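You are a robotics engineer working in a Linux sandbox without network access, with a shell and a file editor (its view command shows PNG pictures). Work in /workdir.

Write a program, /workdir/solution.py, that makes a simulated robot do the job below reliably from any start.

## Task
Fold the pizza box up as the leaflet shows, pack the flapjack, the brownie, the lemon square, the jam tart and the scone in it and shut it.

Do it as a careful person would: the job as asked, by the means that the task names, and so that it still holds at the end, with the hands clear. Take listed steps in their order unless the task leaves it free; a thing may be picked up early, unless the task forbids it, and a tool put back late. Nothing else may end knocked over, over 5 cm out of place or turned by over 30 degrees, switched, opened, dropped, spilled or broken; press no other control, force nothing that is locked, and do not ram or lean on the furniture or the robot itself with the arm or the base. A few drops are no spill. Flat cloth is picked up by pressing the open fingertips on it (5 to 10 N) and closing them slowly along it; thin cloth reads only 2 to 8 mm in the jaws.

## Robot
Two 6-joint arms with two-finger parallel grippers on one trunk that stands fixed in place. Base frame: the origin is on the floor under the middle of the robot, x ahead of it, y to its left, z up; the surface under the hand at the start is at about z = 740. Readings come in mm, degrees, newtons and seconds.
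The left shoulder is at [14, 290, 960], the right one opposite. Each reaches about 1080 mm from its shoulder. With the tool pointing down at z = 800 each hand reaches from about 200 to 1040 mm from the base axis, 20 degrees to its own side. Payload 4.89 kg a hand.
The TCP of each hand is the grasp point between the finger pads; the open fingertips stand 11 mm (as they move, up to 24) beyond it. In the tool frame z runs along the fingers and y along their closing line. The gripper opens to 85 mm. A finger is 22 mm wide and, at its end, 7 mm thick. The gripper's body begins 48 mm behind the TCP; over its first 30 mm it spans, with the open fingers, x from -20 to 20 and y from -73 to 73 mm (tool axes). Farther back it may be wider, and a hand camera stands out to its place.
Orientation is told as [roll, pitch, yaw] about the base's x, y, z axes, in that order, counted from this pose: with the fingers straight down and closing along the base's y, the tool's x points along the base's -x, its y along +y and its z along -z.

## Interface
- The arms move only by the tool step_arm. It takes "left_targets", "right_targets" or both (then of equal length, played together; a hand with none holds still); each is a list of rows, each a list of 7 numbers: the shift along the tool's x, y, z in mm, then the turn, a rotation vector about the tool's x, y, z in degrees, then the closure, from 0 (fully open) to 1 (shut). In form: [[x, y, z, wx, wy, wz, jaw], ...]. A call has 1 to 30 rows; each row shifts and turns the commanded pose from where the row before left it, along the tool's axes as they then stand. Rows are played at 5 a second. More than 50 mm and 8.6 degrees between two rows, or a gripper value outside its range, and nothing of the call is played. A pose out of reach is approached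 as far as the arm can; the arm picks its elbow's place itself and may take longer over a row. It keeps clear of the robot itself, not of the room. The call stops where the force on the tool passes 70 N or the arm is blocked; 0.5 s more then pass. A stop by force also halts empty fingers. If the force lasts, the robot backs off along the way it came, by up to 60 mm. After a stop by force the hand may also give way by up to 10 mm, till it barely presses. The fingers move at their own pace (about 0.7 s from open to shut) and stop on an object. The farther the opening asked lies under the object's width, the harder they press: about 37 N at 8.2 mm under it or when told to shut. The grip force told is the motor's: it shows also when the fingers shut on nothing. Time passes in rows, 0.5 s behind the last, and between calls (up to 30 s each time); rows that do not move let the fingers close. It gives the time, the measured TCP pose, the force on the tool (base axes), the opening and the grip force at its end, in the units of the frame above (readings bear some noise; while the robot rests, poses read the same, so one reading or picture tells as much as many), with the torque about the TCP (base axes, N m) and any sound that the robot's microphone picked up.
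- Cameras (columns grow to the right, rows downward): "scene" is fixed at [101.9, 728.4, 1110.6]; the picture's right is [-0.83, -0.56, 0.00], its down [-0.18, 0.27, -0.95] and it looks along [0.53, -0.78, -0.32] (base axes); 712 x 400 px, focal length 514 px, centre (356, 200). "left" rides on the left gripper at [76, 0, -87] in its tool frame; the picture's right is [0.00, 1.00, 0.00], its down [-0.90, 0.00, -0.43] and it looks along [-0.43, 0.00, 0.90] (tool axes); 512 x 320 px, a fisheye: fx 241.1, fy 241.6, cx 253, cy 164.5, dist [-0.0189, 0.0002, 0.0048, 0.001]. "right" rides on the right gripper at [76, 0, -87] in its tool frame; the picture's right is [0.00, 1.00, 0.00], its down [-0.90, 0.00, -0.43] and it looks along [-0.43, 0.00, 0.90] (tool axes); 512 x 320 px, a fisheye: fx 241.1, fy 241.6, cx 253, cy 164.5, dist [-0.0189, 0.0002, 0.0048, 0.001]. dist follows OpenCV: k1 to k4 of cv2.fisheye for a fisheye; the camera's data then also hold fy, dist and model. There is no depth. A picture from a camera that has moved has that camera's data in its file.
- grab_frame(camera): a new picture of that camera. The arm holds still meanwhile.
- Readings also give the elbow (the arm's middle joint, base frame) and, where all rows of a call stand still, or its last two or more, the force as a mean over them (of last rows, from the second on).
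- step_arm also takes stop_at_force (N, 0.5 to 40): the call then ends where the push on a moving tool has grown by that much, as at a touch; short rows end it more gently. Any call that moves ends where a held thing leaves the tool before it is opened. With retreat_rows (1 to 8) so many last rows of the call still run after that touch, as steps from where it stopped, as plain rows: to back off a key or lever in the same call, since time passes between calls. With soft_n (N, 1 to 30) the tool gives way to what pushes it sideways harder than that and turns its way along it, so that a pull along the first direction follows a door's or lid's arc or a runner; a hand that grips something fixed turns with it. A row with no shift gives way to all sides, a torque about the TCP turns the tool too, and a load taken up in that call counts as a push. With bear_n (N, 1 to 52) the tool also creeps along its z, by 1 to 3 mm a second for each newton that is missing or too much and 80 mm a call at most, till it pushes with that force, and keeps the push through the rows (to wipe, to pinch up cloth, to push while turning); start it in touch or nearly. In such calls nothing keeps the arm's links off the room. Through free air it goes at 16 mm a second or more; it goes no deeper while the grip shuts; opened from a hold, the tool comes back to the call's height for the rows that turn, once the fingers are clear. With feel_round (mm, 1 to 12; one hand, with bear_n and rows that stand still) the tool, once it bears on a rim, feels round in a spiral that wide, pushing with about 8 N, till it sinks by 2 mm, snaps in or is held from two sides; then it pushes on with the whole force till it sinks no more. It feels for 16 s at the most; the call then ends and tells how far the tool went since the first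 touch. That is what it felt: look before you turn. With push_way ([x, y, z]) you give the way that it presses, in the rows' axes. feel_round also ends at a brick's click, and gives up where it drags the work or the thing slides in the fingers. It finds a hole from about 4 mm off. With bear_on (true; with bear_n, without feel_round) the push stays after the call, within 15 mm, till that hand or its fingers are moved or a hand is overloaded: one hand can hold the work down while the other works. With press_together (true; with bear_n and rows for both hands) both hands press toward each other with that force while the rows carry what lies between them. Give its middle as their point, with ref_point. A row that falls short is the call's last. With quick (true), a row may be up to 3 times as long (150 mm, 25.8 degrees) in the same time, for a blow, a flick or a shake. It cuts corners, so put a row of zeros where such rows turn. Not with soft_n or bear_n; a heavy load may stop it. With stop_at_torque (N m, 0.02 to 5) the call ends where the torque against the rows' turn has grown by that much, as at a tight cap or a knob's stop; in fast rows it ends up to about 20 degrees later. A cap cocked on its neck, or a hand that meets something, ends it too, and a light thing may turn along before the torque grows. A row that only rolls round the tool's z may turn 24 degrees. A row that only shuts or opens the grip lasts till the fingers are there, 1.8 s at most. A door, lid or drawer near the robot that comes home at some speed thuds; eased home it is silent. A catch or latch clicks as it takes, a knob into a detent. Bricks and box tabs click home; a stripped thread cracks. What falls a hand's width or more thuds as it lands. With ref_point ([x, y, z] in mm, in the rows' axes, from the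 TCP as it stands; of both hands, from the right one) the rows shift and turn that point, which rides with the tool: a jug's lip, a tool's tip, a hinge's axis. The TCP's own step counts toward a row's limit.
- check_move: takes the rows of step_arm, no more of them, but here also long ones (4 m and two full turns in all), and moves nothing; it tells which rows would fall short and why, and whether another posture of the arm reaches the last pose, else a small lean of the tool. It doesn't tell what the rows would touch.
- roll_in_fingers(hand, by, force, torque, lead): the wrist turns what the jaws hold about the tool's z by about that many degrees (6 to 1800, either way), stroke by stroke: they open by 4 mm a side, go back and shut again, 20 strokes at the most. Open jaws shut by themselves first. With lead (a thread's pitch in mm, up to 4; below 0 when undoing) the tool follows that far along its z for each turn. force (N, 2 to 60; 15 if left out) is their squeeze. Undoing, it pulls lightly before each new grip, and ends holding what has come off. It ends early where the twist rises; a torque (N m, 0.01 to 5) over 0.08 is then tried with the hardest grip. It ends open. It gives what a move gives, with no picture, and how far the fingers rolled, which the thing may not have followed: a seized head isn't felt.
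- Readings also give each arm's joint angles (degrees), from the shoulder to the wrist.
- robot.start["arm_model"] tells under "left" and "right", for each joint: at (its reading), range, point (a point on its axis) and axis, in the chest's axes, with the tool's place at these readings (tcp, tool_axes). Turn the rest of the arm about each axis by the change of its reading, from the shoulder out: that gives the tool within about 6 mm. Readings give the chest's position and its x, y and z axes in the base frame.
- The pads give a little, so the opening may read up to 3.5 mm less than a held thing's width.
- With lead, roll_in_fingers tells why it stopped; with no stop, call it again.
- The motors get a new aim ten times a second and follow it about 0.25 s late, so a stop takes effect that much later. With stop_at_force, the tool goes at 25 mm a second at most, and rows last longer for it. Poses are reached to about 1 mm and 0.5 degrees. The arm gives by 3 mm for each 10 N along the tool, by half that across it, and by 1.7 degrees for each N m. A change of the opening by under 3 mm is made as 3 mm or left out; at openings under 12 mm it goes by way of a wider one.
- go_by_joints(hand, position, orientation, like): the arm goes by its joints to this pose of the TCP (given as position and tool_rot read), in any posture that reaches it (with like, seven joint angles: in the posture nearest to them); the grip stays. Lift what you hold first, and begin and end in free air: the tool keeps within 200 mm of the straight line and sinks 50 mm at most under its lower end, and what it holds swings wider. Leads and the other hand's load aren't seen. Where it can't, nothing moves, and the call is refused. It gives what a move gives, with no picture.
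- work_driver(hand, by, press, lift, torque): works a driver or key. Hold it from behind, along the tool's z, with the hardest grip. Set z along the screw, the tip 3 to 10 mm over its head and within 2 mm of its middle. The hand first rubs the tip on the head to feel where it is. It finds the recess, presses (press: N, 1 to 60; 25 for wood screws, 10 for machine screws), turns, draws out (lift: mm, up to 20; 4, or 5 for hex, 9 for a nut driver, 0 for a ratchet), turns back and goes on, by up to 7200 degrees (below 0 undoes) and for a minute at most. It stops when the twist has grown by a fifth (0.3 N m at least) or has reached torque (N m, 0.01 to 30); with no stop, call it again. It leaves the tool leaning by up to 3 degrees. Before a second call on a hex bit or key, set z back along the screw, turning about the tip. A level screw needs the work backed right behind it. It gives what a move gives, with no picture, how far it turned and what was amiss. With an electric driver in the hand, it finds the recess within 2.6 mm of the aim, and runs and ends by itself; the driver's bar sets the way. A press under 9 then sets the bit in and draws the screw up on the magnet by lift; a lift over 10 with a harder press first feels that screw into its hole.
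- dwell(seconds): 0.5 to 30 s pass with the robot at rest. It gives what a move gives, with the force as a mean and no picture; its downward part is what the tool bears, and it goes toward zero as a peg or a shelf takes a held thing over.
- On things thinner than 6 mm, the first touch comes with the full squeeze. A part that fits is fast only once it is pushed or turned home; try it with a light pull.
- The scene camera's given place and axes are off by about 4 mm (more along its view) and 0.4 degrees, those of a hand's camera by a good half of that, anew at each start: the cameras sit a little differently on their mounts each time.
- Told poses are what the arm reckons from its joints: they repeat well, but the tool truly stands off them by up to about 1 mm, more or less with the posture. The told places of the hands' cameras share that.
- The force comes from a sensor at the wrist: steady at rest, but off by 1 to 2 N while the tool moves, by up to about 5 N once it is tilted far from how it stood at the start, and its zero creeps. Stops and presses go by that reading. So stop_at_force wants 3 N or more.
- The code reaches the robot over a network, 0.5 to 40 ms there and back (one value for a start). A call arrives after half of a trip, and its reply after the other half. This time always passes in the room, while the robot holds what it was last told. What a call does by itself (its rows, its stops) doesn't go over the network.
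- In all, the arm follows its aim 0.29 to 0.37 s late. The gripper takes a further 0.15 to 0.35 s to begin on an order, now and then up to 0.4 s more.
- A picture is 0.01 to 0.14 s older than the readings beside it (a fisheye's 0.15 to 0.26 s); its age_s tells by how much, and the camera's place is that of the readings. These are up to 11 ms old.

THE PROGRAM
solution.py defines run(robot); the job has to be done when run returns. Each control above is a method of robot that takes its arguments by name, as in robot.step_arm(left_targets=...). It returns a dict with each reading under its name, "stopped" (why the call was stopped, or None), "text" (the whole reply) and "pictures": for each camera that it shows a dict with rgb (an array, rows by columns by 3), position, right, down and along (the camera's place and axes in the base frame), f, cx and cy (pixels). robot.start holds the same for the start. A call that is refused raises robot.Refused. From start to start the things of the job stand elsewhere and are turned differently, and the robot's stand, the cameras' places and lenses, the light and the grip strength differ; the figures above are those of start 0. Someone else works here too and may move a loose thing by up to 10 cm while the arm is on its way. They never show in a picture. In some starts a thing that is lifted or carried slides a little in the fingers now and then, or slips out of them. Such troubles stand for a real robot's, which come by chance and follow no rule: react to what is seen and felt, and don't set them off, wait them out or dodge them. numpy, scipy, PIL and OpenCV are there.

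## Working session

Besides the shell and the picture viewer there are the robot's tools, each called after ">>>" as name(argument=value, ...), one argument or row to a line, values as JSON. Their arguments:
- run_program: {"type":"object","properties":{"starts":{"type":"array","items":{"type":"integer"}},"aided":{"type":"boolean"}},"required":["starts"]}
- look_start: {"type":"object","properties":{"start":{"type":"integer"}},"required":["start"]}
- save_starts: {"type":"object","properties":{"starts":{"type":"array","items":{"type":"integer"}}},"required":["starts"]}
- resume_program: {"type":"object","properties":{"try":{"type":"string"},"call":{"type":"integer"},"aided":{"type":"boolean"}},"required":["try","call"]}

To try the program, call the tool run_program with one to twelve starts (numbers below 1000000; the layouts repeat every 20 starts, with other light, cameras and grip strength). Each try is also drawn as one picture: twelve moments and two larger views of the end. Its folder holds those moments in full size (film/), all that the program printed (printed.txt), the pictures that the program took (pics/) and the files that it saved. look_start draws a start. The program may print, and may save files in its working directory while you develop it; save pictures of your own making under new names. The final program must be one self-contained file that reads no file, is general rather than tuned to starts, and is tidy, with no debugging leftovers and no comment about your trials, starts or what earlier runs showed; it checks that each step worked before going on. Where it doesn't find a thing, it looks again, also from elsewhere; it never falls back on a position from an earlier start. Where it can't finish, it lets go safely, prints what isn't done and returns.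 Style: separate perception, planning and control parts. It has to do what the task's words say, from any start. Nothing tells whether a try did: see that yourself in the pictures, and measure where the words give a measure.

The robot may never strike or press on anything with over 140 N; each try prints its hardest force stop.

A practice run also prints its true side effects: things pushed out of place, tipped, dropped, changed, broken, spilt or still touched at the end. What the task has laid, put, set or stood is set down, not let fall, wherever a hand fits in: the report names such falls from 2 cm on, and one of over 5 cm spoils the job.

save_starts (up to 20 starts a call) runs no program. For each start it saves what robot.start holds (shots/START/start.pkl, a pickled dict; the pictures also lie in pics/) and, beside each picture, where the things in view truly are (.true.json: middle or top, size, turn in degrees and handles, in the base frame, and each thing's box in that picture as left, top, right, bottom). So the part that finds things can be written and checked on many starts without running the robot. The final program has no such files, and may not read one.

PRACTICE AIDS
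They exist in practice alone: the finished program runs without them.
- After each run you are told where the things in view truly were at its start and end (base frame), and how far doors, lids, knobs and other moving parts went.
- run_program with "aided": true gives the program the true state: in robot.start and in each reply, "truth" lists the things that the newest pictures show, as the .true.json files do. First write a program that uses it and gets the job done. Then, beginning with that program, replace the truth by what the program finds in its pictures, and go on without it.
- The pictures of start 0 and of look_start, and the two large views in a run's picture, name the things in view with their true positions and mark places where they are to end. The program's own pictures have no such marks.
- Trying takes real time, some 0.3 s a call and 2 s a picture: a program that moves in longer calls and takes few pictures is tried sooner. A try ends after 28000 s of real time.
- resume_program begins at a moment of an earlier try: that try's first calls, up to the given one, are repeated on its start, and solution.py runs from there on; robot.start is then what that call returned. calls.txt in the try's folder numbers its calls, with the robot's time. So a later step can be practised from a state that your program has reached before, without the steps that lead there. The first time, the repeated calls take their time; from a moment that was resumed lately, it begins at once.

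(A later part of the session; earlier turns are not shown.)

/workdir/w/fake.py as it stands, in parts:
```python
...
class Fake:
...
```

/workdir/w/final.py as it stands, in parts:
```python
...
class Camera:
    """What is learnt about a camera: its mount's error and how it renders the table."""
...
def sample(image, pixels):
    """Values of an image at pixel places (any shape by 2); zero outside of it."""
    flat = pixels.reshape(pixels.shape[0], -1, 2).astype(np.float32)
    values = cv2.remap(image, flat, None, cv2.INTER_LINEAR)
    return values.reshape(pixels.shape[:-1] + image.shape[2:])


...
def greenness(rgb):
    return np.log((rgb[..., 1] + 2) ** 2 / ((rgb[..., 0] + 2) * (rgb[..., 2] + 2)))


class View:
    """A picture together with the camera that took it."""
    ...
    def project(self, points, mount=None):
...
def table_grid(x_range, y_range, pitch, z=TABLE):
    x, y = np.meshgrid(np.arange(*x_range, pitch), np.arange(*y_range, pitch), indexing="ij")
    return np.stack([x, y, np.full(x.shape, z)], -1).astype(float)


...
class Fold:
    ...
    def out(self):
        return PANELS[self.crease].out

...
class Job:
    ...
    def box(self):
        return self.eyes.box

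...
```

>>> run_program(
  starts=[105,106,108,111,113,119],
  aided=true,
)

```text
start 105: the program ran to its end; ended at 713 s after 541 calls; force stops 0; side effects: none; picture: runs/077_start105/film.png
truly, at the start (base frame, mm): pizza box middle [495.0, 300.0, 741.0], turned -180.0 degrees; flapjack middle [472.0, -313.0, 753.0], turned 134.0 degrees; pizza box inside top [495.0, 298.0, 743.0], turned -180.0 degrees; brownie middle [458.0, -244.0, 754.0], turned 140.0 degrees; lemon square middle [528.0, -235.0, 754.0], turned 146.0 degrees; jam tart middle [514.0, -166.0, 753.0], turned 152.0 degrees; scone middle [584.0, -157.0, 754.0], turned 158.0 degrees; box leaflet middle [807.0, 194.0, 873.0], turned -97.0 degrees; pizza box left side middle [606.0, 300.0, 741.0], turned to 0.0 degrees (shut 90.0, open 0.0); pizza box left back ear middle [605.0, 185.0, 741.0], turned to 0.0 degrees (shut 90.0, open 0.0); pizza box back wall middle [495.0, 184.0, 741.0], turned to -0.0 degrees (shut 90.0, open 0.0); pizza box left front ear middle [605.0, 417.0, 741.0], turned to -0.0 degrees (shut 90.0, open 0.0); cake tray middle [507.0, -220.0, 746.0], turned -36.0 degrees; pizza box left lid wing middle [596.0, 70.0, 741.0], turned to 0.0 degrees (shut 90.0, open 0.0); pizza box front wall middle [495.0, 416.0, 741.0], turned to -0.0 degrees (shut 90.0, open 0.0); pizza box lid middle [495.0, 74.0, 741.0], turned to 0.0 degrees (shut 90.0, open 0.0)
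truly, at the end (base frame, mm): pizza box inside top [514.0, 203.0, 743.0], turned -177.0 degrees; pizza box wall top middle [510.0, 293.0, 790.0], turned to 77.2 degrees (shut 90.0, open 0.0); pizza box front wall middle [509.0, 296.0, 766.0], turned to 89.6 degrees (shut 90.0, open 0.0); pizza box inner wall middle [510.0, 289.0, 767.0], turned to 101.7 degrees (shut 90.0, open 0.0); pizza box lid flap middle [510.0, 282.0, 768.0], turned to 101.9 degrees (shut 90.0, open 0.0); pizza box lid middle [514.0, 200.0, 788.0], turned to 90.2 degrees (shut 90.0, open 0.0); pizza box back wall middle [518.0, 113.0, 766.0], turned to 90.7 degrees (shut 90.0, open 0.0); pizza box left side middle [601.0, 208.0, 766.0], turned to 89.3 degrees (shut 90.0, open 0.0); pizza box right lid wing middle [431.0, 199.0, 769.0], turned to 87.7 degrees (shut 90.0, open 0.0); pizza box right side middle [427.0, 200.0, 766.0], turned to 89.3 degrees (shut 90.0, open 0.0); cake tray middle [507.0, -220.0, 746.0], turned -36.0 degrees; box leaflet middle [807.0, 194.0, 873.0], turned -97.0 degrees
truly, parts that move: pizza box left side turns from 90 (shut) to 0 (open) degrees: 0 at the start, 0 to 143.7 on the way, 89.3 at the end; pizza box left back ear turns from 90 (shut) to 0 (open) degrees: 0 at the start, -21.3 to 161.8 on the way, 95.5 at the end; pizza box back wall turns from 90 (shut) to 0 (open) degrees: -0 at the start, -1.7 to 90.8 on the way, 90.7 at the end; pizza box left front ear turns from 90 (shut) to 0 (open) degrees: -0 at the start, -21.3 to 157.7 on the way, 89.6 at the end; pizza box left lid wing turns from 90 (shut) to 0 (open) degrees: 0 at the start, 0 to 104.4 on the way, 87.7 at the end; pizza box front wall turns from 90 (shut) to 0 (open) degrees: -0 at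 the start, -0 to 90.6 on the way, 89.6 at the end; pizza box lid turns from 90 (shut) to 0 (open) degrees: 0 at the start, -0.9 to 90.2 on the way, 90.2 at the end; pizza box wall top turns from 90 (shut) to 0 (open) degrees: -0 at the start, -0.7 to 80.6 on the way, 77.2 at the end
== find the blank [0,== fold the far side up [19,  L 46  FS 84/86 
== fold the near side up [46,  L 73  NS 84/86 
== turn the far front ear in [73,  L 93  FS 77/78 FFE 84/84 
== turn the near front ear in [93,  L 105  NS 79/79 NFE 83/85 
== crease the inner wall [105,  L 124  IW 87/86 
== lift the front wall [124,  L 135 e[-1.9  7.8 -0.6] FW 24/21 IW 86/84 
== roll the front wall over and latch it [135,   NOTE 164 heard: click, click
   press 50N True
== turn the far back ear in [167,  L 188  FS 85/89 FBE 95/96 
== turn the near back ear in [188,  L 201  NS 88/89 NBE 90/96 
== crease the near wing [201,  L 227  NS 82/89 NWg 43/45 
== crease the far wing [227,  L 253  FWg 48/46 NS 82/89 
== make room for a finger before the flap [253,   NOTE 268 row 10 (right hand): the force on the tool changed by as much as was asked; the commanded pose now lies on th
== crease the flap [297,  L 316  F 102/102 
== raise the back wall [316,  L 349  BW 14/0 L 2/-1 
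  L 356  BW 40/39 L 2/4 
== push the box to where both hands can work on it [356,== bend the lid over [369,  L 385  BW 38/35 L 34/27 FWg 38/38 NWg 41/38 
== pack the flapjack [385, 0.71    NOTE 410 row 28 (right hand): left; 
== pack the brownie [414, 0.72    NOTE 426 row 1 (right hand): left; 
== pack the lemon square [436, 0.69 == pack the jam tart [457, 0.71    NOTE 469 row 1 (right hand): left; 
== pack the scone [479, 0.61 == see that all cakes lie in the box [500,  C 508 brown r70 [-3.5 -3.4] 0.47
== tuck the wings in [508,  L 512  BW 37/44 L 35/27 FWg 38/38 NWg 42/38 
  L 518  BW 42/44 L 29/27 FWg 38/38 NWg 41/38 
  L 525  BW 67/43 L 53/50 
  L 533  BW 89/91 L 73/72 NBE 82/96 
== press the lid shut [533,  L 541  BW 87/91 L 89/90 FWg 88/88 NBE 82/96 NWg 80/88 
The box is folded, packed and shut.
END 541 714s X=514 Y=204 Y=3 FW=90 WT=77 IW=102 BW=91 L=90 F=102 FS=89 FFE=90 FBE=96 FWg=88 NS=89 NFE=90 NBE=96 NWg=88
  cakes [-0. -1. 12.] [46. 31. 13.] [-50.  31.  13.] [ 48. -35.  12.] [-49. -33.  13.]
  pose err mean [-0.5  0.6  0.1] sd [0.6 1.  0.3]

start 106: the program ran to its end; ended at 654 s after 500 calls; force stops 0; side effects: bake scone was dropped, not set down; scone was let fall 27 cm into its place; picture: runs/077_start106/film.png
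truly, at the start (base frame, mm): pizza box middle [495.0, 300.0, 741.0], turned -180.0 degrees; flapjack middle [578.0, -310.0, 753.0], turned -178.0 degrees; pizza box inside top [495.0, 298.0, 743.0], turned -180.0 degrees; brownie middle [517.0, -274.0, 754.0], turned -172.0 degrees; lemon square middle [558.0, -216.0, 754.0], turned -166.0 degrees; jam tart middle [497.0, -180.0, 753.0], turned -160.0 degrees; scone middle [537.0, -122.0, 754.0], turned -154.0 degrees; cake tray middle [532.0, -222.0, 746.0], turned 12.0 degrees; pizza box left back ear middle [605.0, 185.0, 741.0], turned to 0.0 degrees (shut 90.0, open 0.0); pizza box back wall middle [495.0, 184.0, 741.0], turned to -0.0 degrees (shut 90.0, open 0.0); box leaflet middle [805.0, 187.0, 873.0], turned -95.0 degrees; pizza box left lid wing middle [596.0, 70.0, 741.0], turned to 0.0 degrees (shut 90.0, open 0.0); pizza box left side middle [606.0, 300.0, 741.0], turned to 0.0 degrees (shut 90.0, open 0.0); pizza box lid middle [495.0, 74.0, 741.0], turned to 0.0 degrees (shut 90.0, open 0.0); pizza box right back ear middle [384.0, 185.0, 741.0], turned to 0.0 degrees (shut 90.0, open 0.0); pizza box right lid wing middle [394.0, 70.0, 741.0], turned to 0.0 degrees (shut 90.0, open 0.0)
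truly, at the end (base frame, mm): pizza box middle [510.0, 201.0, 741.0], turned -178.0 degrees; flapjack middle [510.0, 200.0, 752.0], turned -178.0 degrees; pizza box inside top [510.0, 200.0, 743.0], turned -178.0 degrees; brownie middle [555.0, 234.0, 753.0], turned -178.0 degrees; lemon square middle [461.0, 231.0, 753.0], turned -178.0 degrees; jam tart middle [558.0, 170.0, 752.0], turned -158.0 degrees; scone middle [498.0, 10.0, 750.0], turned -150.0 degrees; cake tray middle [532.0, -222.0, 746.0], turned 12.0 degrees; pizza box lid flap middle [515.0, 44.0, 943.0], turned to 100.7 degrees (shut 90.0, open 0.0); pizza box left lid wing middle [612.0, 63.0, 864.0], turned to 36.8 degrees (shut 90.0, open 0.0); pizza box lid middle [515.0, 50.0, 858.0], turned to 27.7 degrees (shut 90.0, open 0.0); pizza box wall top middle [507.0, 290.0, 790.0], turned to 79.6 degrees (shut 90.0, open 0.0); pizza box front wall middle [507.0, 293.0, 766.0], turned to 89.5 degrees (shut 90.0, open 0.0); pizza box inner wall middle [507.0, 286.0, 767.0], turned to 99.4 degrees (shut 90.0, open 0.0); pizza box right lid wing middle [418.0, 56.0, 864.0], turned to 36.4 degrees (shut 90.0, open 0.0); pizza box left back ear middle [573.0, 117.0, 766.0], turned to 94.8 degrees (shut 90.0, open 0.0)
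truly, parts that move: pizza box left back ear turns from 90 (shut) to 0 (open) degrees: 0 at the start, -26.2 to 159.9 on the way, 94.8 at the end; pizza box back wall turns from 90 (shut) to 0 (open) degrees: -0 at the start, -0.2 to 90.7 on the way, 44.9 at the end; pizza box left lid wing turns from 90 (shut) to 0 (open) degrees: 0 at the start, 0 to 95.8 on the way, 36.8 at the end; pizza box left side turns from 90 (shut) to 0 (open) degrees: 0 at the start, 0 to 145.5 on the way, 88.7 at the end; pizza box lid turns from 90 (shut) to 0 (open) degrees: 0 at the start, 0 to 53.9 on the way, 27.7 at the end; pizza box right back ear turns from 90 (shut) to 0 (open) degrees: 0 at the start, -21.1 to 165.2 on the way, 98.3 at the end; pizza box right lid wing turns from 90 (shut) to 0 (open) degrees: 0 at the start, 0 to 90 on the way, 36.4 at the end; pizza box front wall turns from 90 (shut) to 0 (open) degrees: -0 at the start, -0 to 90.6 on the way, 89.5 at the end
== find the blank [0,== fold the far side up [19,  L 46  FS 84/87 
== fold the near side up [46,  L 73  NS 83/86 
== turn the far front ear in [73,  L 93  FS 80/81 FFE 80/84 
== turn the near front ear in [93,  L 105  NS 79/78 NFE 88/85 
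== crease the inner wall [105,  L 124  IW 89/86 
== lift the front wall [124,  L 135  FW 18/20 IW 88/86 
== roll the front wall over and latch it [135,   NOTE 142 row 9 (left hand): left; 
   NOTE 154 heard: click, click
   press 37N True
== turn the far back ear in [157,  L 178  FS 87/89 FBE 94/95 
== turn the near back ear in [178,  L 191  NS 89/89 NBE 90/98 
== crease the near wing [191,  L 217  NBE 90/98 NWg 42/44 
  L 224  NBE 90/98 NWg 45/47 
== crease the far wing [224,  L 250  FWg 47/48 NBE 90/98 
== make room for a finger before the flap [250,== crease the flap [266,  L 285  F 102/102 NBE 90/98 
== raise the back wall [285,  L 305  BW 11/0 L 4/5 NBE 91/98 
  L 312  BW 34/39 L 13/6 NBE 90/98 
== push the box to where both hands can work on it [312,== bend the lid over [325,  L 341  BW 40/34 L 34/28 FWg 35/36 NBE 90/98 NWg 42/36 
== pack the flapjack [341, 0.71 == pack the brownie [369, 0.80 == pack the lemon square [390, 0.65    NOTE 402 row 1 (right hand): left; 
   NOTE 412 row 26 (right hand): left; 
== pack the jam tart [416, 0.70    NOTE 428 row 1 (right hand): left; 
== pack the scone [438, 0.66    NOTE 456 heard: thud row 11 (right hand): left; 
  C 458 scone r14 None
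Could not pack the scone at this go: what was held has slipped out.
  C 460 scone r14 None
Could not pack the scone at this go: the scone is out of reach.
Could not pack the scone at this go: the scone is out of reach.
Could not pack the scone at this go: the scone is out of reach.
Not done: pack the scone; see that all cakes lie in the box; tuck the wings in; press the lid shut
END 500 654s X=510 Y=201 Y=2 FW=90 WT=80 IW=99 BW=45 L=28 F=101 FS=89 FFE=90 FBE=95 FWg=37 NS=89 NFE=90 NBE=98 NWg=36
  cakes [-0. -1. 12.] [46. 31. 13.] [-48.  32.  13.] [ 47. -33.  12.] [ -19. -190.   10.]
  pose err mean [-1.7  1.6 -0. ] sd [0.8 0.9 0.3]

start 108: the program ran to its end; ended at 669 s after 493 calls; force stops 0; side effects: none; picture: runs/077_start108/film.png
truly, at the start (base frame, mm): pizza box middle [495.0, 150.0, 741.0], turned 180.0 degrees; flapjack middle [533.0, -290.0, 753.0], turned -66.0 degrees; pizza box inside top [495.0, 148.0, 743.0], turned 180.0 degrees; brownie middle [522.0, -360.0, 754.0], turned -60.0 degrees; lemon square middle [454.0, -343.0, 754.0], turned -54.0 degrees; jam tart middle [442.0, -413.0, 753.0], turned -48.0 degrees; scone middle [374.0, -396.0, 754.0], turned -42.0 degrees; pizza box left back ear middle [605.0, 34.0, 741.0], turned to 0.0 degrees (shut 90.0, open 0.0); pizza box back wall middle [495.0, 34.0, 741.0], turned to -0.0 degrees (shut 90.0, open 0.0); pizza box left lid wing middle [596.0, -80.0, 741.0], turned to 0.0 degrees (shut 90.0, open 0.0); box leaflet middle [783.0, 20.0, 873.0], turned -91.0 degrees; pizza box lid middle [495.0, -77.0, 741.0], turned to 0.0 degrees (shut 90.0, open 0.0); pizza box left side middle [606.0, 150.0, 741.0], turned to 0.0 degrees (shut 90.0, open 0.0); cake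 tray middle [468.0, -365.0, 746.0], turned 124.0 degrees; pizza box right back ear middle [385.0, 34.0, 741.0], turned to 0.0 degrees (shut 90.0, open 0.0); pizza box right lid wing middle [394.0, -80.0, 741.0], turned to 0.0 degrees (shut 90.0, open 0.0)
truly, at the end (base frame, mm): pizza box inside top [502.0, 152.0, 743.0], turned -178.0 degrees; pizza box wall top middle [499.0, 243.0, 790.0], turned to 85.7 degrees (shut 90.0, open 0.0); pizza box front wall middle [499.0, 246.0, 766.0], turned to 89.4 degrees (shut 90.0, open 0.0); pizza box inner wall middle [499.0, 239.0, 766.0], turned to 93.4 degrees (shut 90.0, open 0.0); pizza box lid flap middle [499.0, 231.0, 767.0], turned to 103.3 degrees (shut 90.0, open 0.0); pizza box lid middle [503.0, 150.0, 788.0], turned to 90.5 degrees (shut 90.0, open 0.0); pizza box back wall middle [506.0, 63.0, 766.0], turned to 90.7 degrees (shut 90.0, open 0.0); pizza box left lid wing middle [585.0, 156.0, 769.0], turned to 87.7 degrees (shut 90.0, open 0.0); pizza box left side middle [589.0, 157.0, 766.0], turned to 89.3 degrees (shut 90.0, open 0.0); pizza box right lid wing middle [420.0, 149.0, 769.0], turned to 87.7 degrees (shut 90.0, open 0.0); pizza box right side middle [416.0, 151.0, 766.0], turned to 89.4 degrees (shut 90.0, open 0.0); box leaflet middle [783.0, 20.0, 873.0], turned -91.0 degrees; cake tray middle [468.0, -365.0, 746.0], turned 124.0 degrees
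truly, parts that move: pizza box left back ear turns from 90 (shut) to 0 (open) degrees: 0 at the start, -22 to 157.3 on the way, 93.3 at the end; pizza box back wall turns from 90 (shut) to 0 (open) degrees: -0 at the start, -1.7 to 90.9 on the way, 90.7 at the end; pizza box left lid wing turns from 90 (shut) to 0 (open) degrees: 0 at the start, 0 to 101.9 on the way, 87.7 at the end; pizza box lid turns from 90 (shut) to 0 (open) degrees: 0 at the start, 0 to 90.5 on the way, 90.5 at the end; pizza box left side turns from 90 (shut) to 0 (open) degrees: 0 at the start, 0 to 144 on the way, 89.3 at the end; pizza box right back ear turns from 90 (shut) to 0 (open) degrees: 0 at the start, -21.1 to 166.9 on the way, 99.1 at the end; pizza box right lid wing turns from 90 (shut) to 0 (open) degrees: 0 at the start, 0 to 96.9 on the way, 87.7 at the end; pizza box front wall turns from 90 (shut) to 0 (open) degrees: -0 at the start, -0 to 90.6 on the way, 89.4 at the end
== find the blank [0,== fold the far side up [19,  L 46  FS 85/86 
== fold the near side up [46,  L 73  NS 85/86 
== turn the far front ear in [73,  L 93  FS 79/79 FFE 85/82 
== turn the near front ear in [93,  L 105  NS 80/77 NFE 79/87 
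== crease the inner wall [105,  L 124  IW 87/86 NFE 79/87 
== lift the front wall [124,  L 135  FW 21/21 IW 85/84 NFE 79/87 
== roll the front wall over and latch it [135,   NOTE 142 row 10 (left hand): left; 
   NOTE 156 heard: click, click
   press 51N True
== turn the far back ear in [159,  L 180  FS 84/89 FBE 94/93 
== turn the near back ear in [180,  L 193  NS 86/89 NBE 90/99 
== crease the near wing [193,  L 219  NBE 90/99 NWg 43/44 
== crease the far wing [219,  L 245  FWg 50/48 NBE 90/99 
== make room for a finger before the flap [245,== crease the flap [261,  L 280  F 99/102 NBE 90/99 
  L 288  F 99/104 NBE 90/99 
== raise the back wall [288,  L 308  BW 8/0 L 7/6 NBE 90/99 
  L 315  BW 35/39 L 12/7 NBE 90/99 
== push the box to where both hands can work on it [315,== bend the lid over [315,  L 331  BW 42/46 L 31/28 FWg 36/37 NBE 90/99 NWg 40/37 
== pack the flapjack [331, 0.71 == pack the brownie [359, 0.77 == pack the lemon square [380, 0.64 == pack the jam tart [404, 0.72    NOTE 419 row 1 (right hand): left; 
   NOTE 421 row 3 (right hand): left; 
== pack the scone [430, 0.67    NOTE 448 row 28 (right hand): left; 
== see that all cakes lie in the box [452,== tuck the wings in [460,  L 464  BW 42/45 L 30/28 FWg 35/37 NBE 90/99 NWg 40/37 
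  L 470  BW 43/45 L 30/28 FWg 38/37 NBE 90/99 NWg 40/37 
  L 477  BW 69/44 L 51/48 NBE 90/99 
  L 485  BW 88/91 L 74/72 NBE 82/99 
== press the lid shut [485,  L 493  BW 88/91 L 90/90 FWg 88/88 NBE 82/99 NWg 88/88 
The box is folded, packed and shut.
END 493 669s X=502 Y=154 Y=2 FW=89 WT=86 IW=93 BW=91 L=90 F=103 FS=89 FFE=90 FBE=93 FWg=88 NS=89 NFE=90 NBE=99 NWg=88
  cakes [-2. -2. 12.] [44. 31. 13.] [-50.  31.  13.] [ 46. -33.  12.] [-49. -34.  13.]
  pose err mean [-2.2  1.2  0.3] sd [0.8 0.7 0.3]

start 111: the program ran to its end; ended at 686 s after 525 calls; force stops 0; side effects: none; picture: runs/077_start111/film.png
truly, at the start (base frame, mm): pizza box middle [445.0, 250.0, 741.0], turned -180.0 degrees; flapjack middle [379.0, -385.0, 753.0], turned 176.0 degrees; pizza box inside top [445.0, 248.0, 743.0], turned -180.0 degrees; brownie middle [322.0, -342.0, 754.0], turned -178.0 degrees; lemon square middle [369.0, -289.0, 754.0], turned -172.0 degrees; jam tart middle [313.0, -246.0, 753.0], turned -166.0 degrees; scone middle [360.0, -194.0, 754.0], turned -160.0 degrees; box leaflet middle [738.0, 119.0, 873.0], turned -93.0 degrees; pizza box left back ear middle [555.0, 135.0, 741.0], turned to 0.0 degrees (shut 90.0, open 0.0); pizza box back wall middle [445.0, 134.0, 741.0], turned to -0.0 degrees (shut 90.0, open 0.0); pizza box left side middle [556.0, 250.0, 741.0], turned to 0.0 degrees (shut 90.0, open 0.0); pizza box left lid wing middle [546.0, 20.0, 741.0], turned to 0.0 degrees (shut 90.0, open 0.0); pizza box lid middle [445.0, 24.0, 741.0], turned to 0.0 degrees (shut 90.0, open 0.0); pizza box right back ear middle [334.0, 135.0, 741.0], turned to 0.0 degrees (shut 90.0, open 0.0); pizza box left front ear middle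 [555.0, 367.0, 741.0], turned to -0.0 degrees (shut 90.0, open 0.0); pizza box right lid wing middle [344.0, 20.0, 741.0], turned to 0.0 degrees (shut 90.0, open 0.0)
truly, at the end (base frame, mm): pizza box inside top [453.0, 255.0, 743.0], turned -177.0 degrees; pizza box wall top middle [449.0, 346.0, 790.0], turned to 82.0 degrees (shut 90.0, open 0.0); pizza box front wall middle [449.0, 349.0, 766.0], turned to 89.5 degrees (shut 90.0, open 0.0); pizza box inner wall middle [449.0, 342.0, 767.0], turned to 97.1 degrees (shut 90.0, open 0.0); pizza box lid flap middle [450.0, 335.0, 767.0], turned to 100.9 degrees (shut 90.0, open 0.0); pizza box lid middle [453.0, 253.0, 788.0], turned to 90.5 degrees (shut 90.0, open 0.0); pizza box back wall middle [457.0, 166.0, 766.0], turned to 90.7 degrees (shut 90.0, open 0.0); pizza box left side middle [540.0, 261.0, 766.0], turned to 89.4 degrees (shut 90.0, open 0.0); pizza box right lid wing middle [371.0, 252.0, 769.0], turned to 87.7 degrees (shut 90.0, open 0.0); pizza box right side middle [366.0, 253.0, 766.0], turned to 89.4 degrees (shut 90.0, open 0.0); box leaflet middle [738.0, 119.0, 873.0], turned -93.0 degrees; cake tray middle [343.0, -292.0, 746.0], turned 6.0 degrees
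truly, parts that move: pizza box left back ear turns from 90 (shut) to 0 (open) degrees: 0 at the start, -24.8 to 162.3 on the way, 96.2 at the end; pizza box back wall turns from 90 (shut) to 0 (open) degrees: -0 at the start, -0.3 to 90.8 on the way, 90.7 at the end; pizza box left side turns from 90 (shut) to 0 (open) degrees: 0 at the start, 0 to 145 on the way, 89.4 at the end; pizza box left lid wing turns from 90 (shut) to 0 (open) degrees: 0 at the start, 0 to 102.1 on the way, 87.7 at the end; pizza box lid turns from 90 (shut) to 0 (open) degrees: 0 at the start, 0 to 90.5 on the way, 90.5 at the end; pizza box right back ear turns from 90 (shut) to 0 (open) degrees: 0 at the start, -19.3 to 162.9 on the way, 96.7 at the end; pizza box left front ear turns from 90 (shut) to 0 (open) degrees: -0 at the start, -24.8 to 154.4 on the way, 89.6 at the end; pizza box right lid wing turns from 90 (shut) to 0 (open) degrees: 0 at the start, 0 to 101 on the way, 87.7 at the end
== find the blank [0,== fold the far side up [19,  L 46  FS 85/86 
== fold the near side up [46,  L 73  NS 83/85 
== turn the far front ear in [73,  L 93  FS 78/79 FFE 82/82 
== turn the near front ear in [93,  L 105  NS 76/77 NFE 85/83 
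== crease the inner wall [105,  L 124  IW 87/86 
== lift the front wall [124,  L 135  FW 19/21 IW 86/85 
== roll the front wall over and latch it [135,   NOTE 154 heard: click, click
   press 39N True
== turn the far back ear in [157,  L 178  FS 87/89 FBE 94/96 
== turn the near back ear in [178,  L 191  NS 89/89 NBE 90/97 
== crease the near wing [191,  L 217  NWg 44/46 
== crease the far wing [217,  L 243  FWg 48/46 
== make room for a finger before the flap [243,== crease the flap [259,  L 278  F 101/102 
== raise the back wall [278,  L 298  BW 10/0 L 5/5 
  L 305  BW 27/39 L 20/18 
== push the box to where both hands can work on it [305,== bend the lid over [305,  L 321  BW 42/39 L 31/28 FWg 38/38 NWg 41/38 
== pack the flapjack [321, 0.68    NOTE 346 row 30 (right hand): left; 
== pack the brownie [350, 0.79 == pack the lemon square [371, 0.67 == pack the jam tart [392, 0.69    NOTE 404 row 1 (right hand): left; 
== pack the scone [414, 0.64    NOTE 432 heard: thud row 9 (right hand): left; 
  C 434 scone r14 None
Could not pack the scone at this go: what was held has slipped out.
  C 436 scone r14 None
  C 459 scone r20 [-4.4  2.1] 0.57
 0.58 == see that all cakes lie in the box [476,== tuck the wings in [484,  L 488  BW 42/46 L 30/28 FWg 39/38 NWg 41/38 
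  L 494  BW 44/46 L 29/28 FWg 37/38 NWg 40/38 
  L 501  BW 69/45 L 54/48 
  L 509  BW 89/91 L 72/71 NBE 83/97 
== press the lid shut [509,  L 517  BW 88/91 L 85/90 FWg 88/88 NBE 83/97 NWg 84/88 
Could not press the lid shut at this go.
  L 525  BW 89/91 L 88/90 FWg 88/88 NBE 83/97 NWg 88/88 
The box is folded, packed and shut.
END 525 686s X=453 Y=257 Y=3 FW=90 WT=82 IW=97 BW=91 L=90 F=101 FS=89 FFE=90 FBE=96 FWg=88 NS=89 NFE=90 NBE=97 NWg=88
  cakes [-0. -3. 12.] [48. 32. 13.] [-48.  33.  13.] [ 47. -33.  12.] [-43. -32.  13.]
  pose err mean [-0.9  2.5 -0.1] sd [0.5 0.7 0.3]

start 113: the program ran to its end; ended at 657 s after 507 calls; force stops 0; side effects: none; picture: runs/077_start113/film.png
truly, at the start (base frame, mm): pizza box middle [495.0, 300.0, 741.0], turned 180.0 degrees; flapjack middle [688.0, -324.0, 753.0], turned -175.0 degrees; pizza box inside top [495.0, 298.0, 743.0], turned 180.0 degrees; brownie middle [625.0, -291.0, 754.0], turned -169.0 degrees; lemon square middle [663.0, -231.0, 754.0], turned -163.0 degrees; jam tart middle [601.0, -198.0, 753.0], turned -157.0 degrees; scone middle [639.0, -139.0, 754.0], turned -151.0 degrees; pizza box left back ear middle [605.0, 184.0, 741.0], turned to 0.0 degrees (shut 90.0, open 0.0); box leaflet middle [793.0, 192.0, 873.0], turned -95.0 degrees; pizza box left side middle [606.0, 300.0, 741.0], turned to 0.0 degrees (shut 90.0, open 0.0); pizza box back wall middle [495.0, 184.0, 741.0], turned to -0.0 degrees (shut 90.0, open 0.0); pizza box left lid wing middle [596.0, 70.0, 741.0], turned to 0.0 degrees (shut 90.0, open 0.0); pizza box left front ear middle [606.0, 417.0, 741.0], turned to -0.0 degrees (shut 90.0, open 0.0); pizza box lid middle [495.0, 73.0, 741.0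], turned to 0.0 degrees (shut 90.0, open 0.0); pizza box front wall middle [495.0, 415.0, 741.0], turned to -0.0 degrees (shut 90.0, open 0.0); pizza box right back ear middle [385.0, 184.0, 741.0], turned to 0.0 degrees (shut 90.0, open 0.0)
truly, at the end (base frame, mm): pizza box inside top [514.0, 205.0, 743.0], turned -177.0 degrees; pizza box wall top middle [510.0, 295.0, 790.0], turned to 78.1 degrees (shut 90.0, open 0.0); pizza box front wall middle [509.0, 299.0, 766.0], turned to 89.5 degrees (shut 90.0, open 0.0); pizza box inner wall middle [510.0, 292.0, 767.0], turned to 100.9 degrees (shut 90.0, open 0.0); pizza box lid flap middle [510.0, 285.0, 767.0], turned to 100.9 degrees (shut 90.0, open 0.0); pizza box lid middle [514.0, 203.0, 788.0], turned to 90.2 degrees (shut 90.0, open 0.0); pizza box back wall middle [519.0, 116.0, 766.0], turned to 90.7 degrees (shut 90.0, open 0.0); pizza box left lid wing middle [597.0, 210.0, 769.0], turned to 87.7 degrees (shut 90.0, open 0.0); pizza box left side middle [601.0, 211.0, 766.0], turned to 89.3 degrees (shut 90.0, open 0.0); pizza box right lid wing middle [432.0, 201.0, 769.0], turned to 87.7 degrees (shut 90.0, open 0.0); pizza box right side middle [427.0, 202.0, 766.0], turned to 89.3 degrees (shut 90.0, open 0.0); cake tray middle [638.0, -238.0, 746.0], turned 15.0 degrees; box leaflet middle [793.0, 192.0, 873.0], turned -95.0 degrees
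truly, parts that move: pizza box left back ear turns from 90 (shut) to 0 (open) degrees: 0 at the start, -22.2 to 162 on the way, 96 at the end; pizza box left side turns from 90 (shut) to 0 (open) degrees: 0 at the start, 0 to 144 on the way, 89.3 at the end; pizza box back wall turns from 90 (shut) to 0 (open) degrees: -0 at the start, -0.6 to 90.7 on the way, 90.7 at the end; pizza box left lid wing turns from 90 (shut) to 0 (open) degrees: 0 at the start, 0 to 102.8 on the way, 87.7 at the end; pizza box left front ear turns from 90 (shut) to 0 (open) degrees: -0 at the start, -22.2 to 158.3 on the way, 89.6 at the end; pizza box lid turns from 90 (shut) to 0 (open) degrees: 0 at the start, -0.7 to 90.2 on the way, 90.2 at the end; pizza box front wall turns from 90 (shut) to 0 (open) degrees: -0 at the start, -0 to 90.6 on the way, 89.5 at the end; pizza box right back ear turns from 90 (shut) to 0 (open) degrees: 0 at the start, -24.5 to 160.8 on the way, 95.3 at the end
== find the blank [0,== fold the far side up [19,  L 46  FS 84/86 
== fold the near side up [46,  L 73  NS 84/86 
== turn the far front ear in [73,  L 93  FS 78/78 FFE 83/84 
== turn the near front ear in [93,  L 105  NS 79/79 NFE 83/85 
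== crease the inner wall [105,  L 124  IW 89/86 
== lift the front wall [124,  L 135 e[ 1.3  5.7 -0. ] FW 21/22 IW 93/86 
== roll the front wall over and latch it [135,   NOTE 150 row 9 (left hand): left; 
   NOTE 162 heard: click, click
   press 40N True
== turn the far back ear in [165,  L 186  FS 86/89 FBE 95/96 
== turn the near back ear in [186,  L 199  NS 88/89 NBE 90/95 
== crease the near wing [199,  L 225  NWg 43/45 
== crease the far wing [225,  L 251  FWg 47/47 
== make room for a finger before the flap [251,== crease the flap [267,  L 286  F 101/102 
== raise the back wall [286,  L 306  BW 15/0 L -3/-1 
  L 313  BW 24/39 L 24/17 F 93/101 
== push the box to where both hands can work on it [313,== bend the lid over [326,  L 342  BW 38/34 L 35/27 FWg 37/36 NWg 40/36 
== pack the flapjack [342, 0.73 == pack the brownie [376, 0.78    NOTE 394 row 28 (right hand): left; 
== pack the lemon square [398, 0.66 == pack the jam tart [419, 0.74    NOTE 431 row 1 (right hand): left; 
   NOTE 435 row 1 (right hand): left; 
== pack the scone [445, 0.62 == see that all cakes lie in the box [466,== tuck the wings in [474,  L 478  BW 36/44 L 38/27 F 93/101 FWg 41/36 NWg 41/36 
  L 484  BW 43/44 L 28/27 FWg 36/36 NWg 47/36 
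  L 491  BW 67/43 L 54/52 
  L 499  BW 90/91 L 72/72 NBE 84/95 
== press the lid shut [499,  L 507  BW 90/91 L 89/90 FWg 88/88 NBE 83/95 NWg 88/88 
The box is folded, packed and shut.
END 507 657s X=514 Y=207 Y=3 FW=90 WT=78 IW=101 BW=91 L=90 F=101 FS=89 FFE=90 FBE=96 FWg=88 NS=89 NFE=90 NBE=95 NWg=88
  cakes [ 1. -0. 12.] [46. 29. 13.] [-49.  29.  13.] [ 47. -36.  12.] [-47. -36.  13.]
  pose err mean [-0.3 -0.8  0.1] sd [0.7 1.3 0.3]

start 119: the program ran to its end; ended at 682 s after 510 calls; force stops 0; side effects: none; picture: runs/077_start119/film.png
truly, at the start (base frame, mm): pizza box middle [495.0, 350.0, 741.0], turned 180.0 degrees; flapjack middle [341.0, -157.0, 753.0], turned 68.0 degrees; pizza box inside top [495.0, 348.0, 743.0], turned 180.0 degrees; brownie middle [398.0, -117.0, 754.0], turned 74.0 degrees; lemon square middle [435.0, -177.0, 754.0], turned 80.0 degrees; jam tart middle [492.0, -137.0, 753.0], turned 86.0 degrees; scone middle [528.0, -197.0, 754.0], turned 92.0 degrees; pizza box left back ear middle [605.0, 234.0, 741.0], turned to 0.0 degrees (shut 90.0, open 0.0); pizza box left side middle [606.0, 350.0, 741.0], turned to 0.0 degrees (shut 90.0, open 0.0); box leaflet middle [816.0, 241.0, 873.0], turned -101.0 degrees; pizza box back wall middle [495.0, 234.0, 741.0], turned to -0.0 degrees (shut 90.0, open 0.0); pizza box left lid wing middle [596.0, 120.0, 741.0], turned to 0.0 degrees (shut 90.0, open 0.0); pizza box lid middle [495.0, 123.0, 741.0], turned to 0.0 degrees (shut 90.0, open 0.0); pizza box left front ear middle [606.0, 467.0, 741.0], turned to -0.0 degrees (shut 90.0, open 0.0); cake tray middle [440.0, -152.0, 746.0], turned -102.0 degrees; pizza box right back ear middle [385.0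, 234.0, 741.0], turned to 0.0 degrees (shut 90.0, open 0.0)
truly, at the end (base frame, mm): pizza box inside top [511.0, 250.0, 743.0], turned -178.0 degrees; pizza box wall top middle [507.0, 340.0, 790.0], turned to 83.9 degrees (shut 90.0, open 0.0); pizza box front wall middle [507.0, 344.0, 766.0], turned to 89.4 degrees (shut 90.0, open 0.0); pizza box inner wall middle [507.0, 337.0, 767.0], turned to 95.2 degrees (shut 90.0, open 0.0); pizza box lid flap middle [507.0, 330.0, 769.0], turned to 101.9 degrees (shut 90.0, open 0.0); pizza box lid middle [511.0, 248.0, 789.0], turned to 89.9 degrees (shut 90.0, open 0.0); pizza box back wall middle [515.0, 161.0, 766.0], turned to 90.7 degrees (shut 90.0, open 0.0); pizza box left side middle [598.0, 256.0, 766.0], turned to 89.2 degrees (shut 90.0, open 0.0); pizza box right lid wing middle [428.0, 247.0, 770.0], turned to 87.7 degrees (shut 90.0, open 0.0); pizza box right side middle [424.0, 248.0, 766.0], turned to 89.2 degrees (shut 90.0, open 0.0); cake tray middle [440.0, -152.0, 746.0], turned -102.0 degrees; box leaflet middle [816.0, 241.0, 873.0], turned -101.0 degrees
truly, parts that move: pizza box left back ear turns from 90 (shut) to 0 (open) degrees: 0 at the start, -22.1 to 162.7 on the way, 96.6 at the end; pizza box left side turns from 90 (shut) to 0 (open) degrees: 0 at the start, 0 to 144 on the way, 89.2 at the end; pizza box back wall turns from 90 (shut) to 0 (open) degrees: -0 at the start, -0.3 to 90.8 on the way, 90.7 at the end; pizza box left lid wing turns from 90 (shut) to 0 (open) degrees: 0 at the start, 0 to 103.4 on the way, 87.7 at the end; pizza box lid turns from 90 (shut) to 0 (open) degrees: 0 at the start, 0 to 89.9 on the way, 89.9 at the end; pizza box left front ear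 turns from 90 (shut) to 0 (open) degrees: -0 at the start, -22.1 to 156.9 on the way, 89.6 at the end; pizza box right back ear turns from 90 (shut) to 0 (open) degrees: 0 at the start, -26 to 162.3 on the way, 96.4 at the end; pizza box front wall turns from 90 (shut) to 0 (open) degrees: -0 at the start, -0 to 90.6 on the way, 89.4 at the end
== find the blank [0,== fold the far side up [19,  L 46  FS 84/86 
== fold the near side up [46,  L 73  NS 86/87 
== turn the far front ear in [73,  L 93  FS 78/79 FFE 83/84 
== turn the near front ear in [93,  L 105  NS 80/81 NFE 78/84 
== crease the inner wall [105,  L 124  IW 87/86 
== lift the front wall [124,  L 135  FW 20/21 IW 87/85 
== roll the front wall over and latch it [135,   NOTE 142 row 7 (left hand): left; 
   NOTE 155 heard: click, click
   press 39N True
== turn the far back ear in [158,  L 179  FS 86/89 FBE 96/97 
== turn the near back ear in [179,  L 192  NS 89/89 NBE 90/96 
== crease the near wing [192,  L 218  NWg 45/46 
== crease the far wing [218,  L 244  FWg 46/46 
== make room for a finger before the flap [244,== crease the flap [260,  L 279  F 101/102 
== raise the back wall [279, short  L 300  BW 8/0 L 6/7 
  L 307  BW 35/38 L 13/21 
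== push the box to where both hands can work on it [307,== bend the lid over [320,  L 336  BW 40/33 L 35/28 FWg 37/36 NWg 41/36 
== pack the flapjack [336,  C 340 flapj r240 [21.   2.6] 0.54
  C 343 flapj r240 [12.8 -1.8] 0.55
  C 346 jam t r240 [11.1  2.7] 0.55
 0.69 == pack the brownie [376, 0.75    NOTE 394 row 26 (right hand): left; 
== pack the lemon square [398, 0.66    NOTE 410 row 1 (right hand): left; 
== pack the jam tart [423, 0.69    NOTE 435 row 1 (right hand): left; 
== pack the scone [448, 0.61 == see that all cakes lie in the box [469,== tuck the wings in [477,  L 481  BW 37/46 L 38/28 FWg 37/36 NWg 42/36 
  L 487  BW 43/46 L 30/28 FWg 35/36 NWg 39/36 
  L 494  BW 69/45 L 54/48 
  L 502  BW 89/91 L 72/72 NBE 83/96 
== press the lid shut [502,  L 510  BW 89/91 L 88/90 FWg 88/88 NBE 84/96 NWg 87/88 
The box is folded, packed and shut.
END 510 682s X=511 Y=252 Y=2 FW=89 WT=84 IW=95 BW=91 L=90 F=102 FS=89 FFE=90 FBE=97 FWg=88 NS=89 NFE=90 NBE=96 NWg=88
  cakes [ 1.  1. 12.] [46. 31. 13.] [-49.  32.  13.] [ 49. -33.  12.] [-46. -32.  13.]
  pose err mean [-0.7  1.9  0.1] sd [0.5 0.7 0.3]
```

```bash
cd /workdir; ls runs/077_start111/film shots/4/pics; python3 -c "
from PIL import Image
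a=Image.open('shots/4/pics/000_scene.png'); b=Image.open('shots/9/pics/000_left.png'); c=Image.open('runs/077_start111/film/'+sorted(__import__('os').listdir('runs/077_start111/film'))[8]); print(c.size); c.thumbnail((900,600))
W=Image.new('RGB',(1230,400+c.size[1])); W.paste(a,(0,0)); W.paste(b,(715,0)); W.paste(c,(0,400)); W.save('w/t.png')"
```

```text
runs/077_start111/film:
00_0s.png
01_76s.png
02_139s.png
03_228s.png
04_301s.png
05_343s.png
06_435s.png
07_490s.png
08_550s.png
09_632s.png
10_652s.png
11_686s.png

shots/4/pics:
000_left.json
000_left.png
000_left.true.json
000_right.json
000_right.png
000_right.true.json
000_scene.json
000_scene.png
000_scene.true.json
(640, 400)
```

View /workdir/w/t.png

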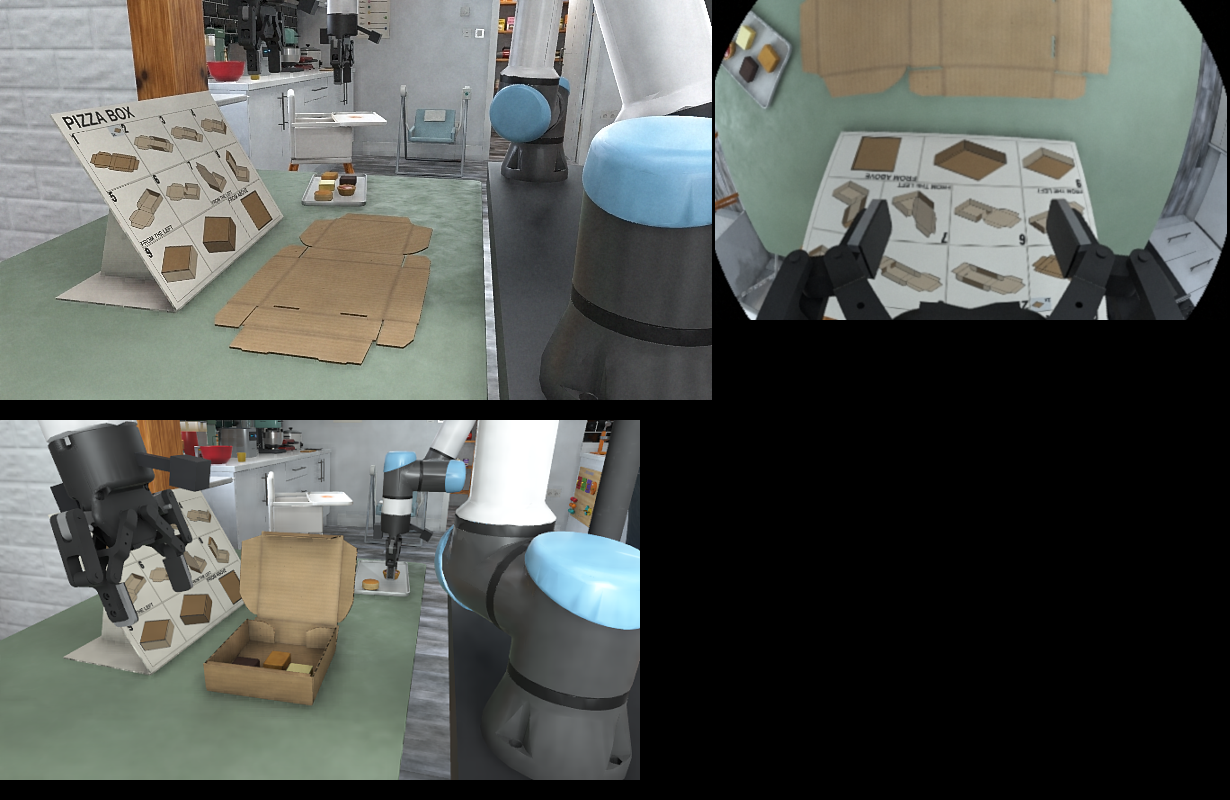

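```bash
cd /workdir/w; cat > a3.py <<'E'
from fake import *
ns={}; exec(open('/workdir/w/final.py').read(),ns); globals().update({k:v for k,v in ns.items() if k not in('Rot','np')})
for n in range(20):
    f=Fake(n); v=View('scene',f.d['pictures']['scene'],Camera()); out=[]
    for y in (f.box[1]-300,f.box[1]-150,f.box[1]-40):
        g=table_grid((50,f.box[0]-140),(y,y+1),2.)[:,0]; rgb=sample(v.smooth,v.project(g[None]))[0]; gr=greenness(rgb)
        ok=gr>0.5*np.median(gr[-8:]); i=len(ok)-5
        while i>0 and ok[i]: i-=1
        out.append(g[i,0])
    print(n,f.box[:2],out,'room',f.box[0]-max(out),'tray',f.T['cake tray']['centre'][:2],np.round(np.array(f.d['chest position'])+f.d['arm_model']['left']['point'][0]))
E
python3 a3.py
```

```text
0 [595.0, 200.0] [np.float64(358.0), np.float64(356.0), np.float64(334.0)] room 237.0 tray [543.0, -328.0] [ 60. 420. 960.]
1 [445.0, 350.0] [np.float64(212.0), np.float64(190.0), np.float64(216.0)] room 229.0 tray [515.0, -150.0] [ 60. 420. 960.]
2 [495.0, 300.0] [np.float64(272.0), np.float64(272.0), np.float64(262.0)] room 223.0 tray [439.0, -194.0] [ 60. 420. 960.]Traceback (most recent call last):
  File "/workdir/w/a3.py", line 10, in <module>
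    print(n,f.box[:2],out,'room',f.box[0]-max(out),'tray',f.T['cake tray']['centre'][:2],np.round(np.array(f.d['chest position'])+f.d['arm_model']['left']['point'][0]))
                                                          ~~~^^^^^^^^^^^^^
KeyError: 'cake tray'
```

```bash
cd /workdir/w; sed -i "s/print(n,f.box\[:2\],out.*/print(n,f.box[:2],np.array(out),'room',f.box[0]-np.array(out))/" a3.py; python3 a3.py
```

```text
0 [595.0, 200.0] [358. 356. 334.] room [237. 239. 261.]
1 [445.0, 350.0] [212. 190. 216.] room [233. 255. 229.]
2 [495.0, 300.0] [272. 272. 262.] room [223. 223. 233.]
3 [445.0, 300.0] [192. 206. 212.] room [253. 239. 233.]
4 [395.0, 150.0] [172. 174. 174.] room [223. 221. 221.]
5 [495.0, 300.0] [282. 282. 280.] room [213. 213. 215.]
6 [495.0, 300.0] [272. 258. 270.] room [223. 237. 225.]
7 [495.0, 150.0] [278. 264. 278.] room [217. 231. 217.]
8 [495.0, 150.0] [260. 246. 234.] room [235. 249. 261.]
9 [395.0, 300.0] [168. 170. 170.] room [227. 225. 225.]
10 [445.0, 200.0] [228. 228. 220.] room [217. 217. 225.]
11 [445.0, 250.0] [232. 230. 232.] room [213. 215. 213.]
12 [445.0, 250.0] [280. 266. 230.] room [165. 179. 215.]
13 [495.0, 300.0] [346. 292. 244.] room [149. 203. 251.]
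14 [445.0, 200.0] [204. 212. 210.] room [241. 233. 235.]
15 [445.0, 150.0] [222. 202. 220.] room [223. 243. 225.]
16 [545.0, 250.0] [310. 312. 312.] room [235. 233. 233.]
17 [595.0, 250.0] [336. 358. 358.] room [259. 237. 237.]
18 [545.0, 350.0] [288. 308. 308.] room [257. 237. 237.]
19 [495.0, 350.0] [264. 262. 262.] room [231. 233. 233.]
```

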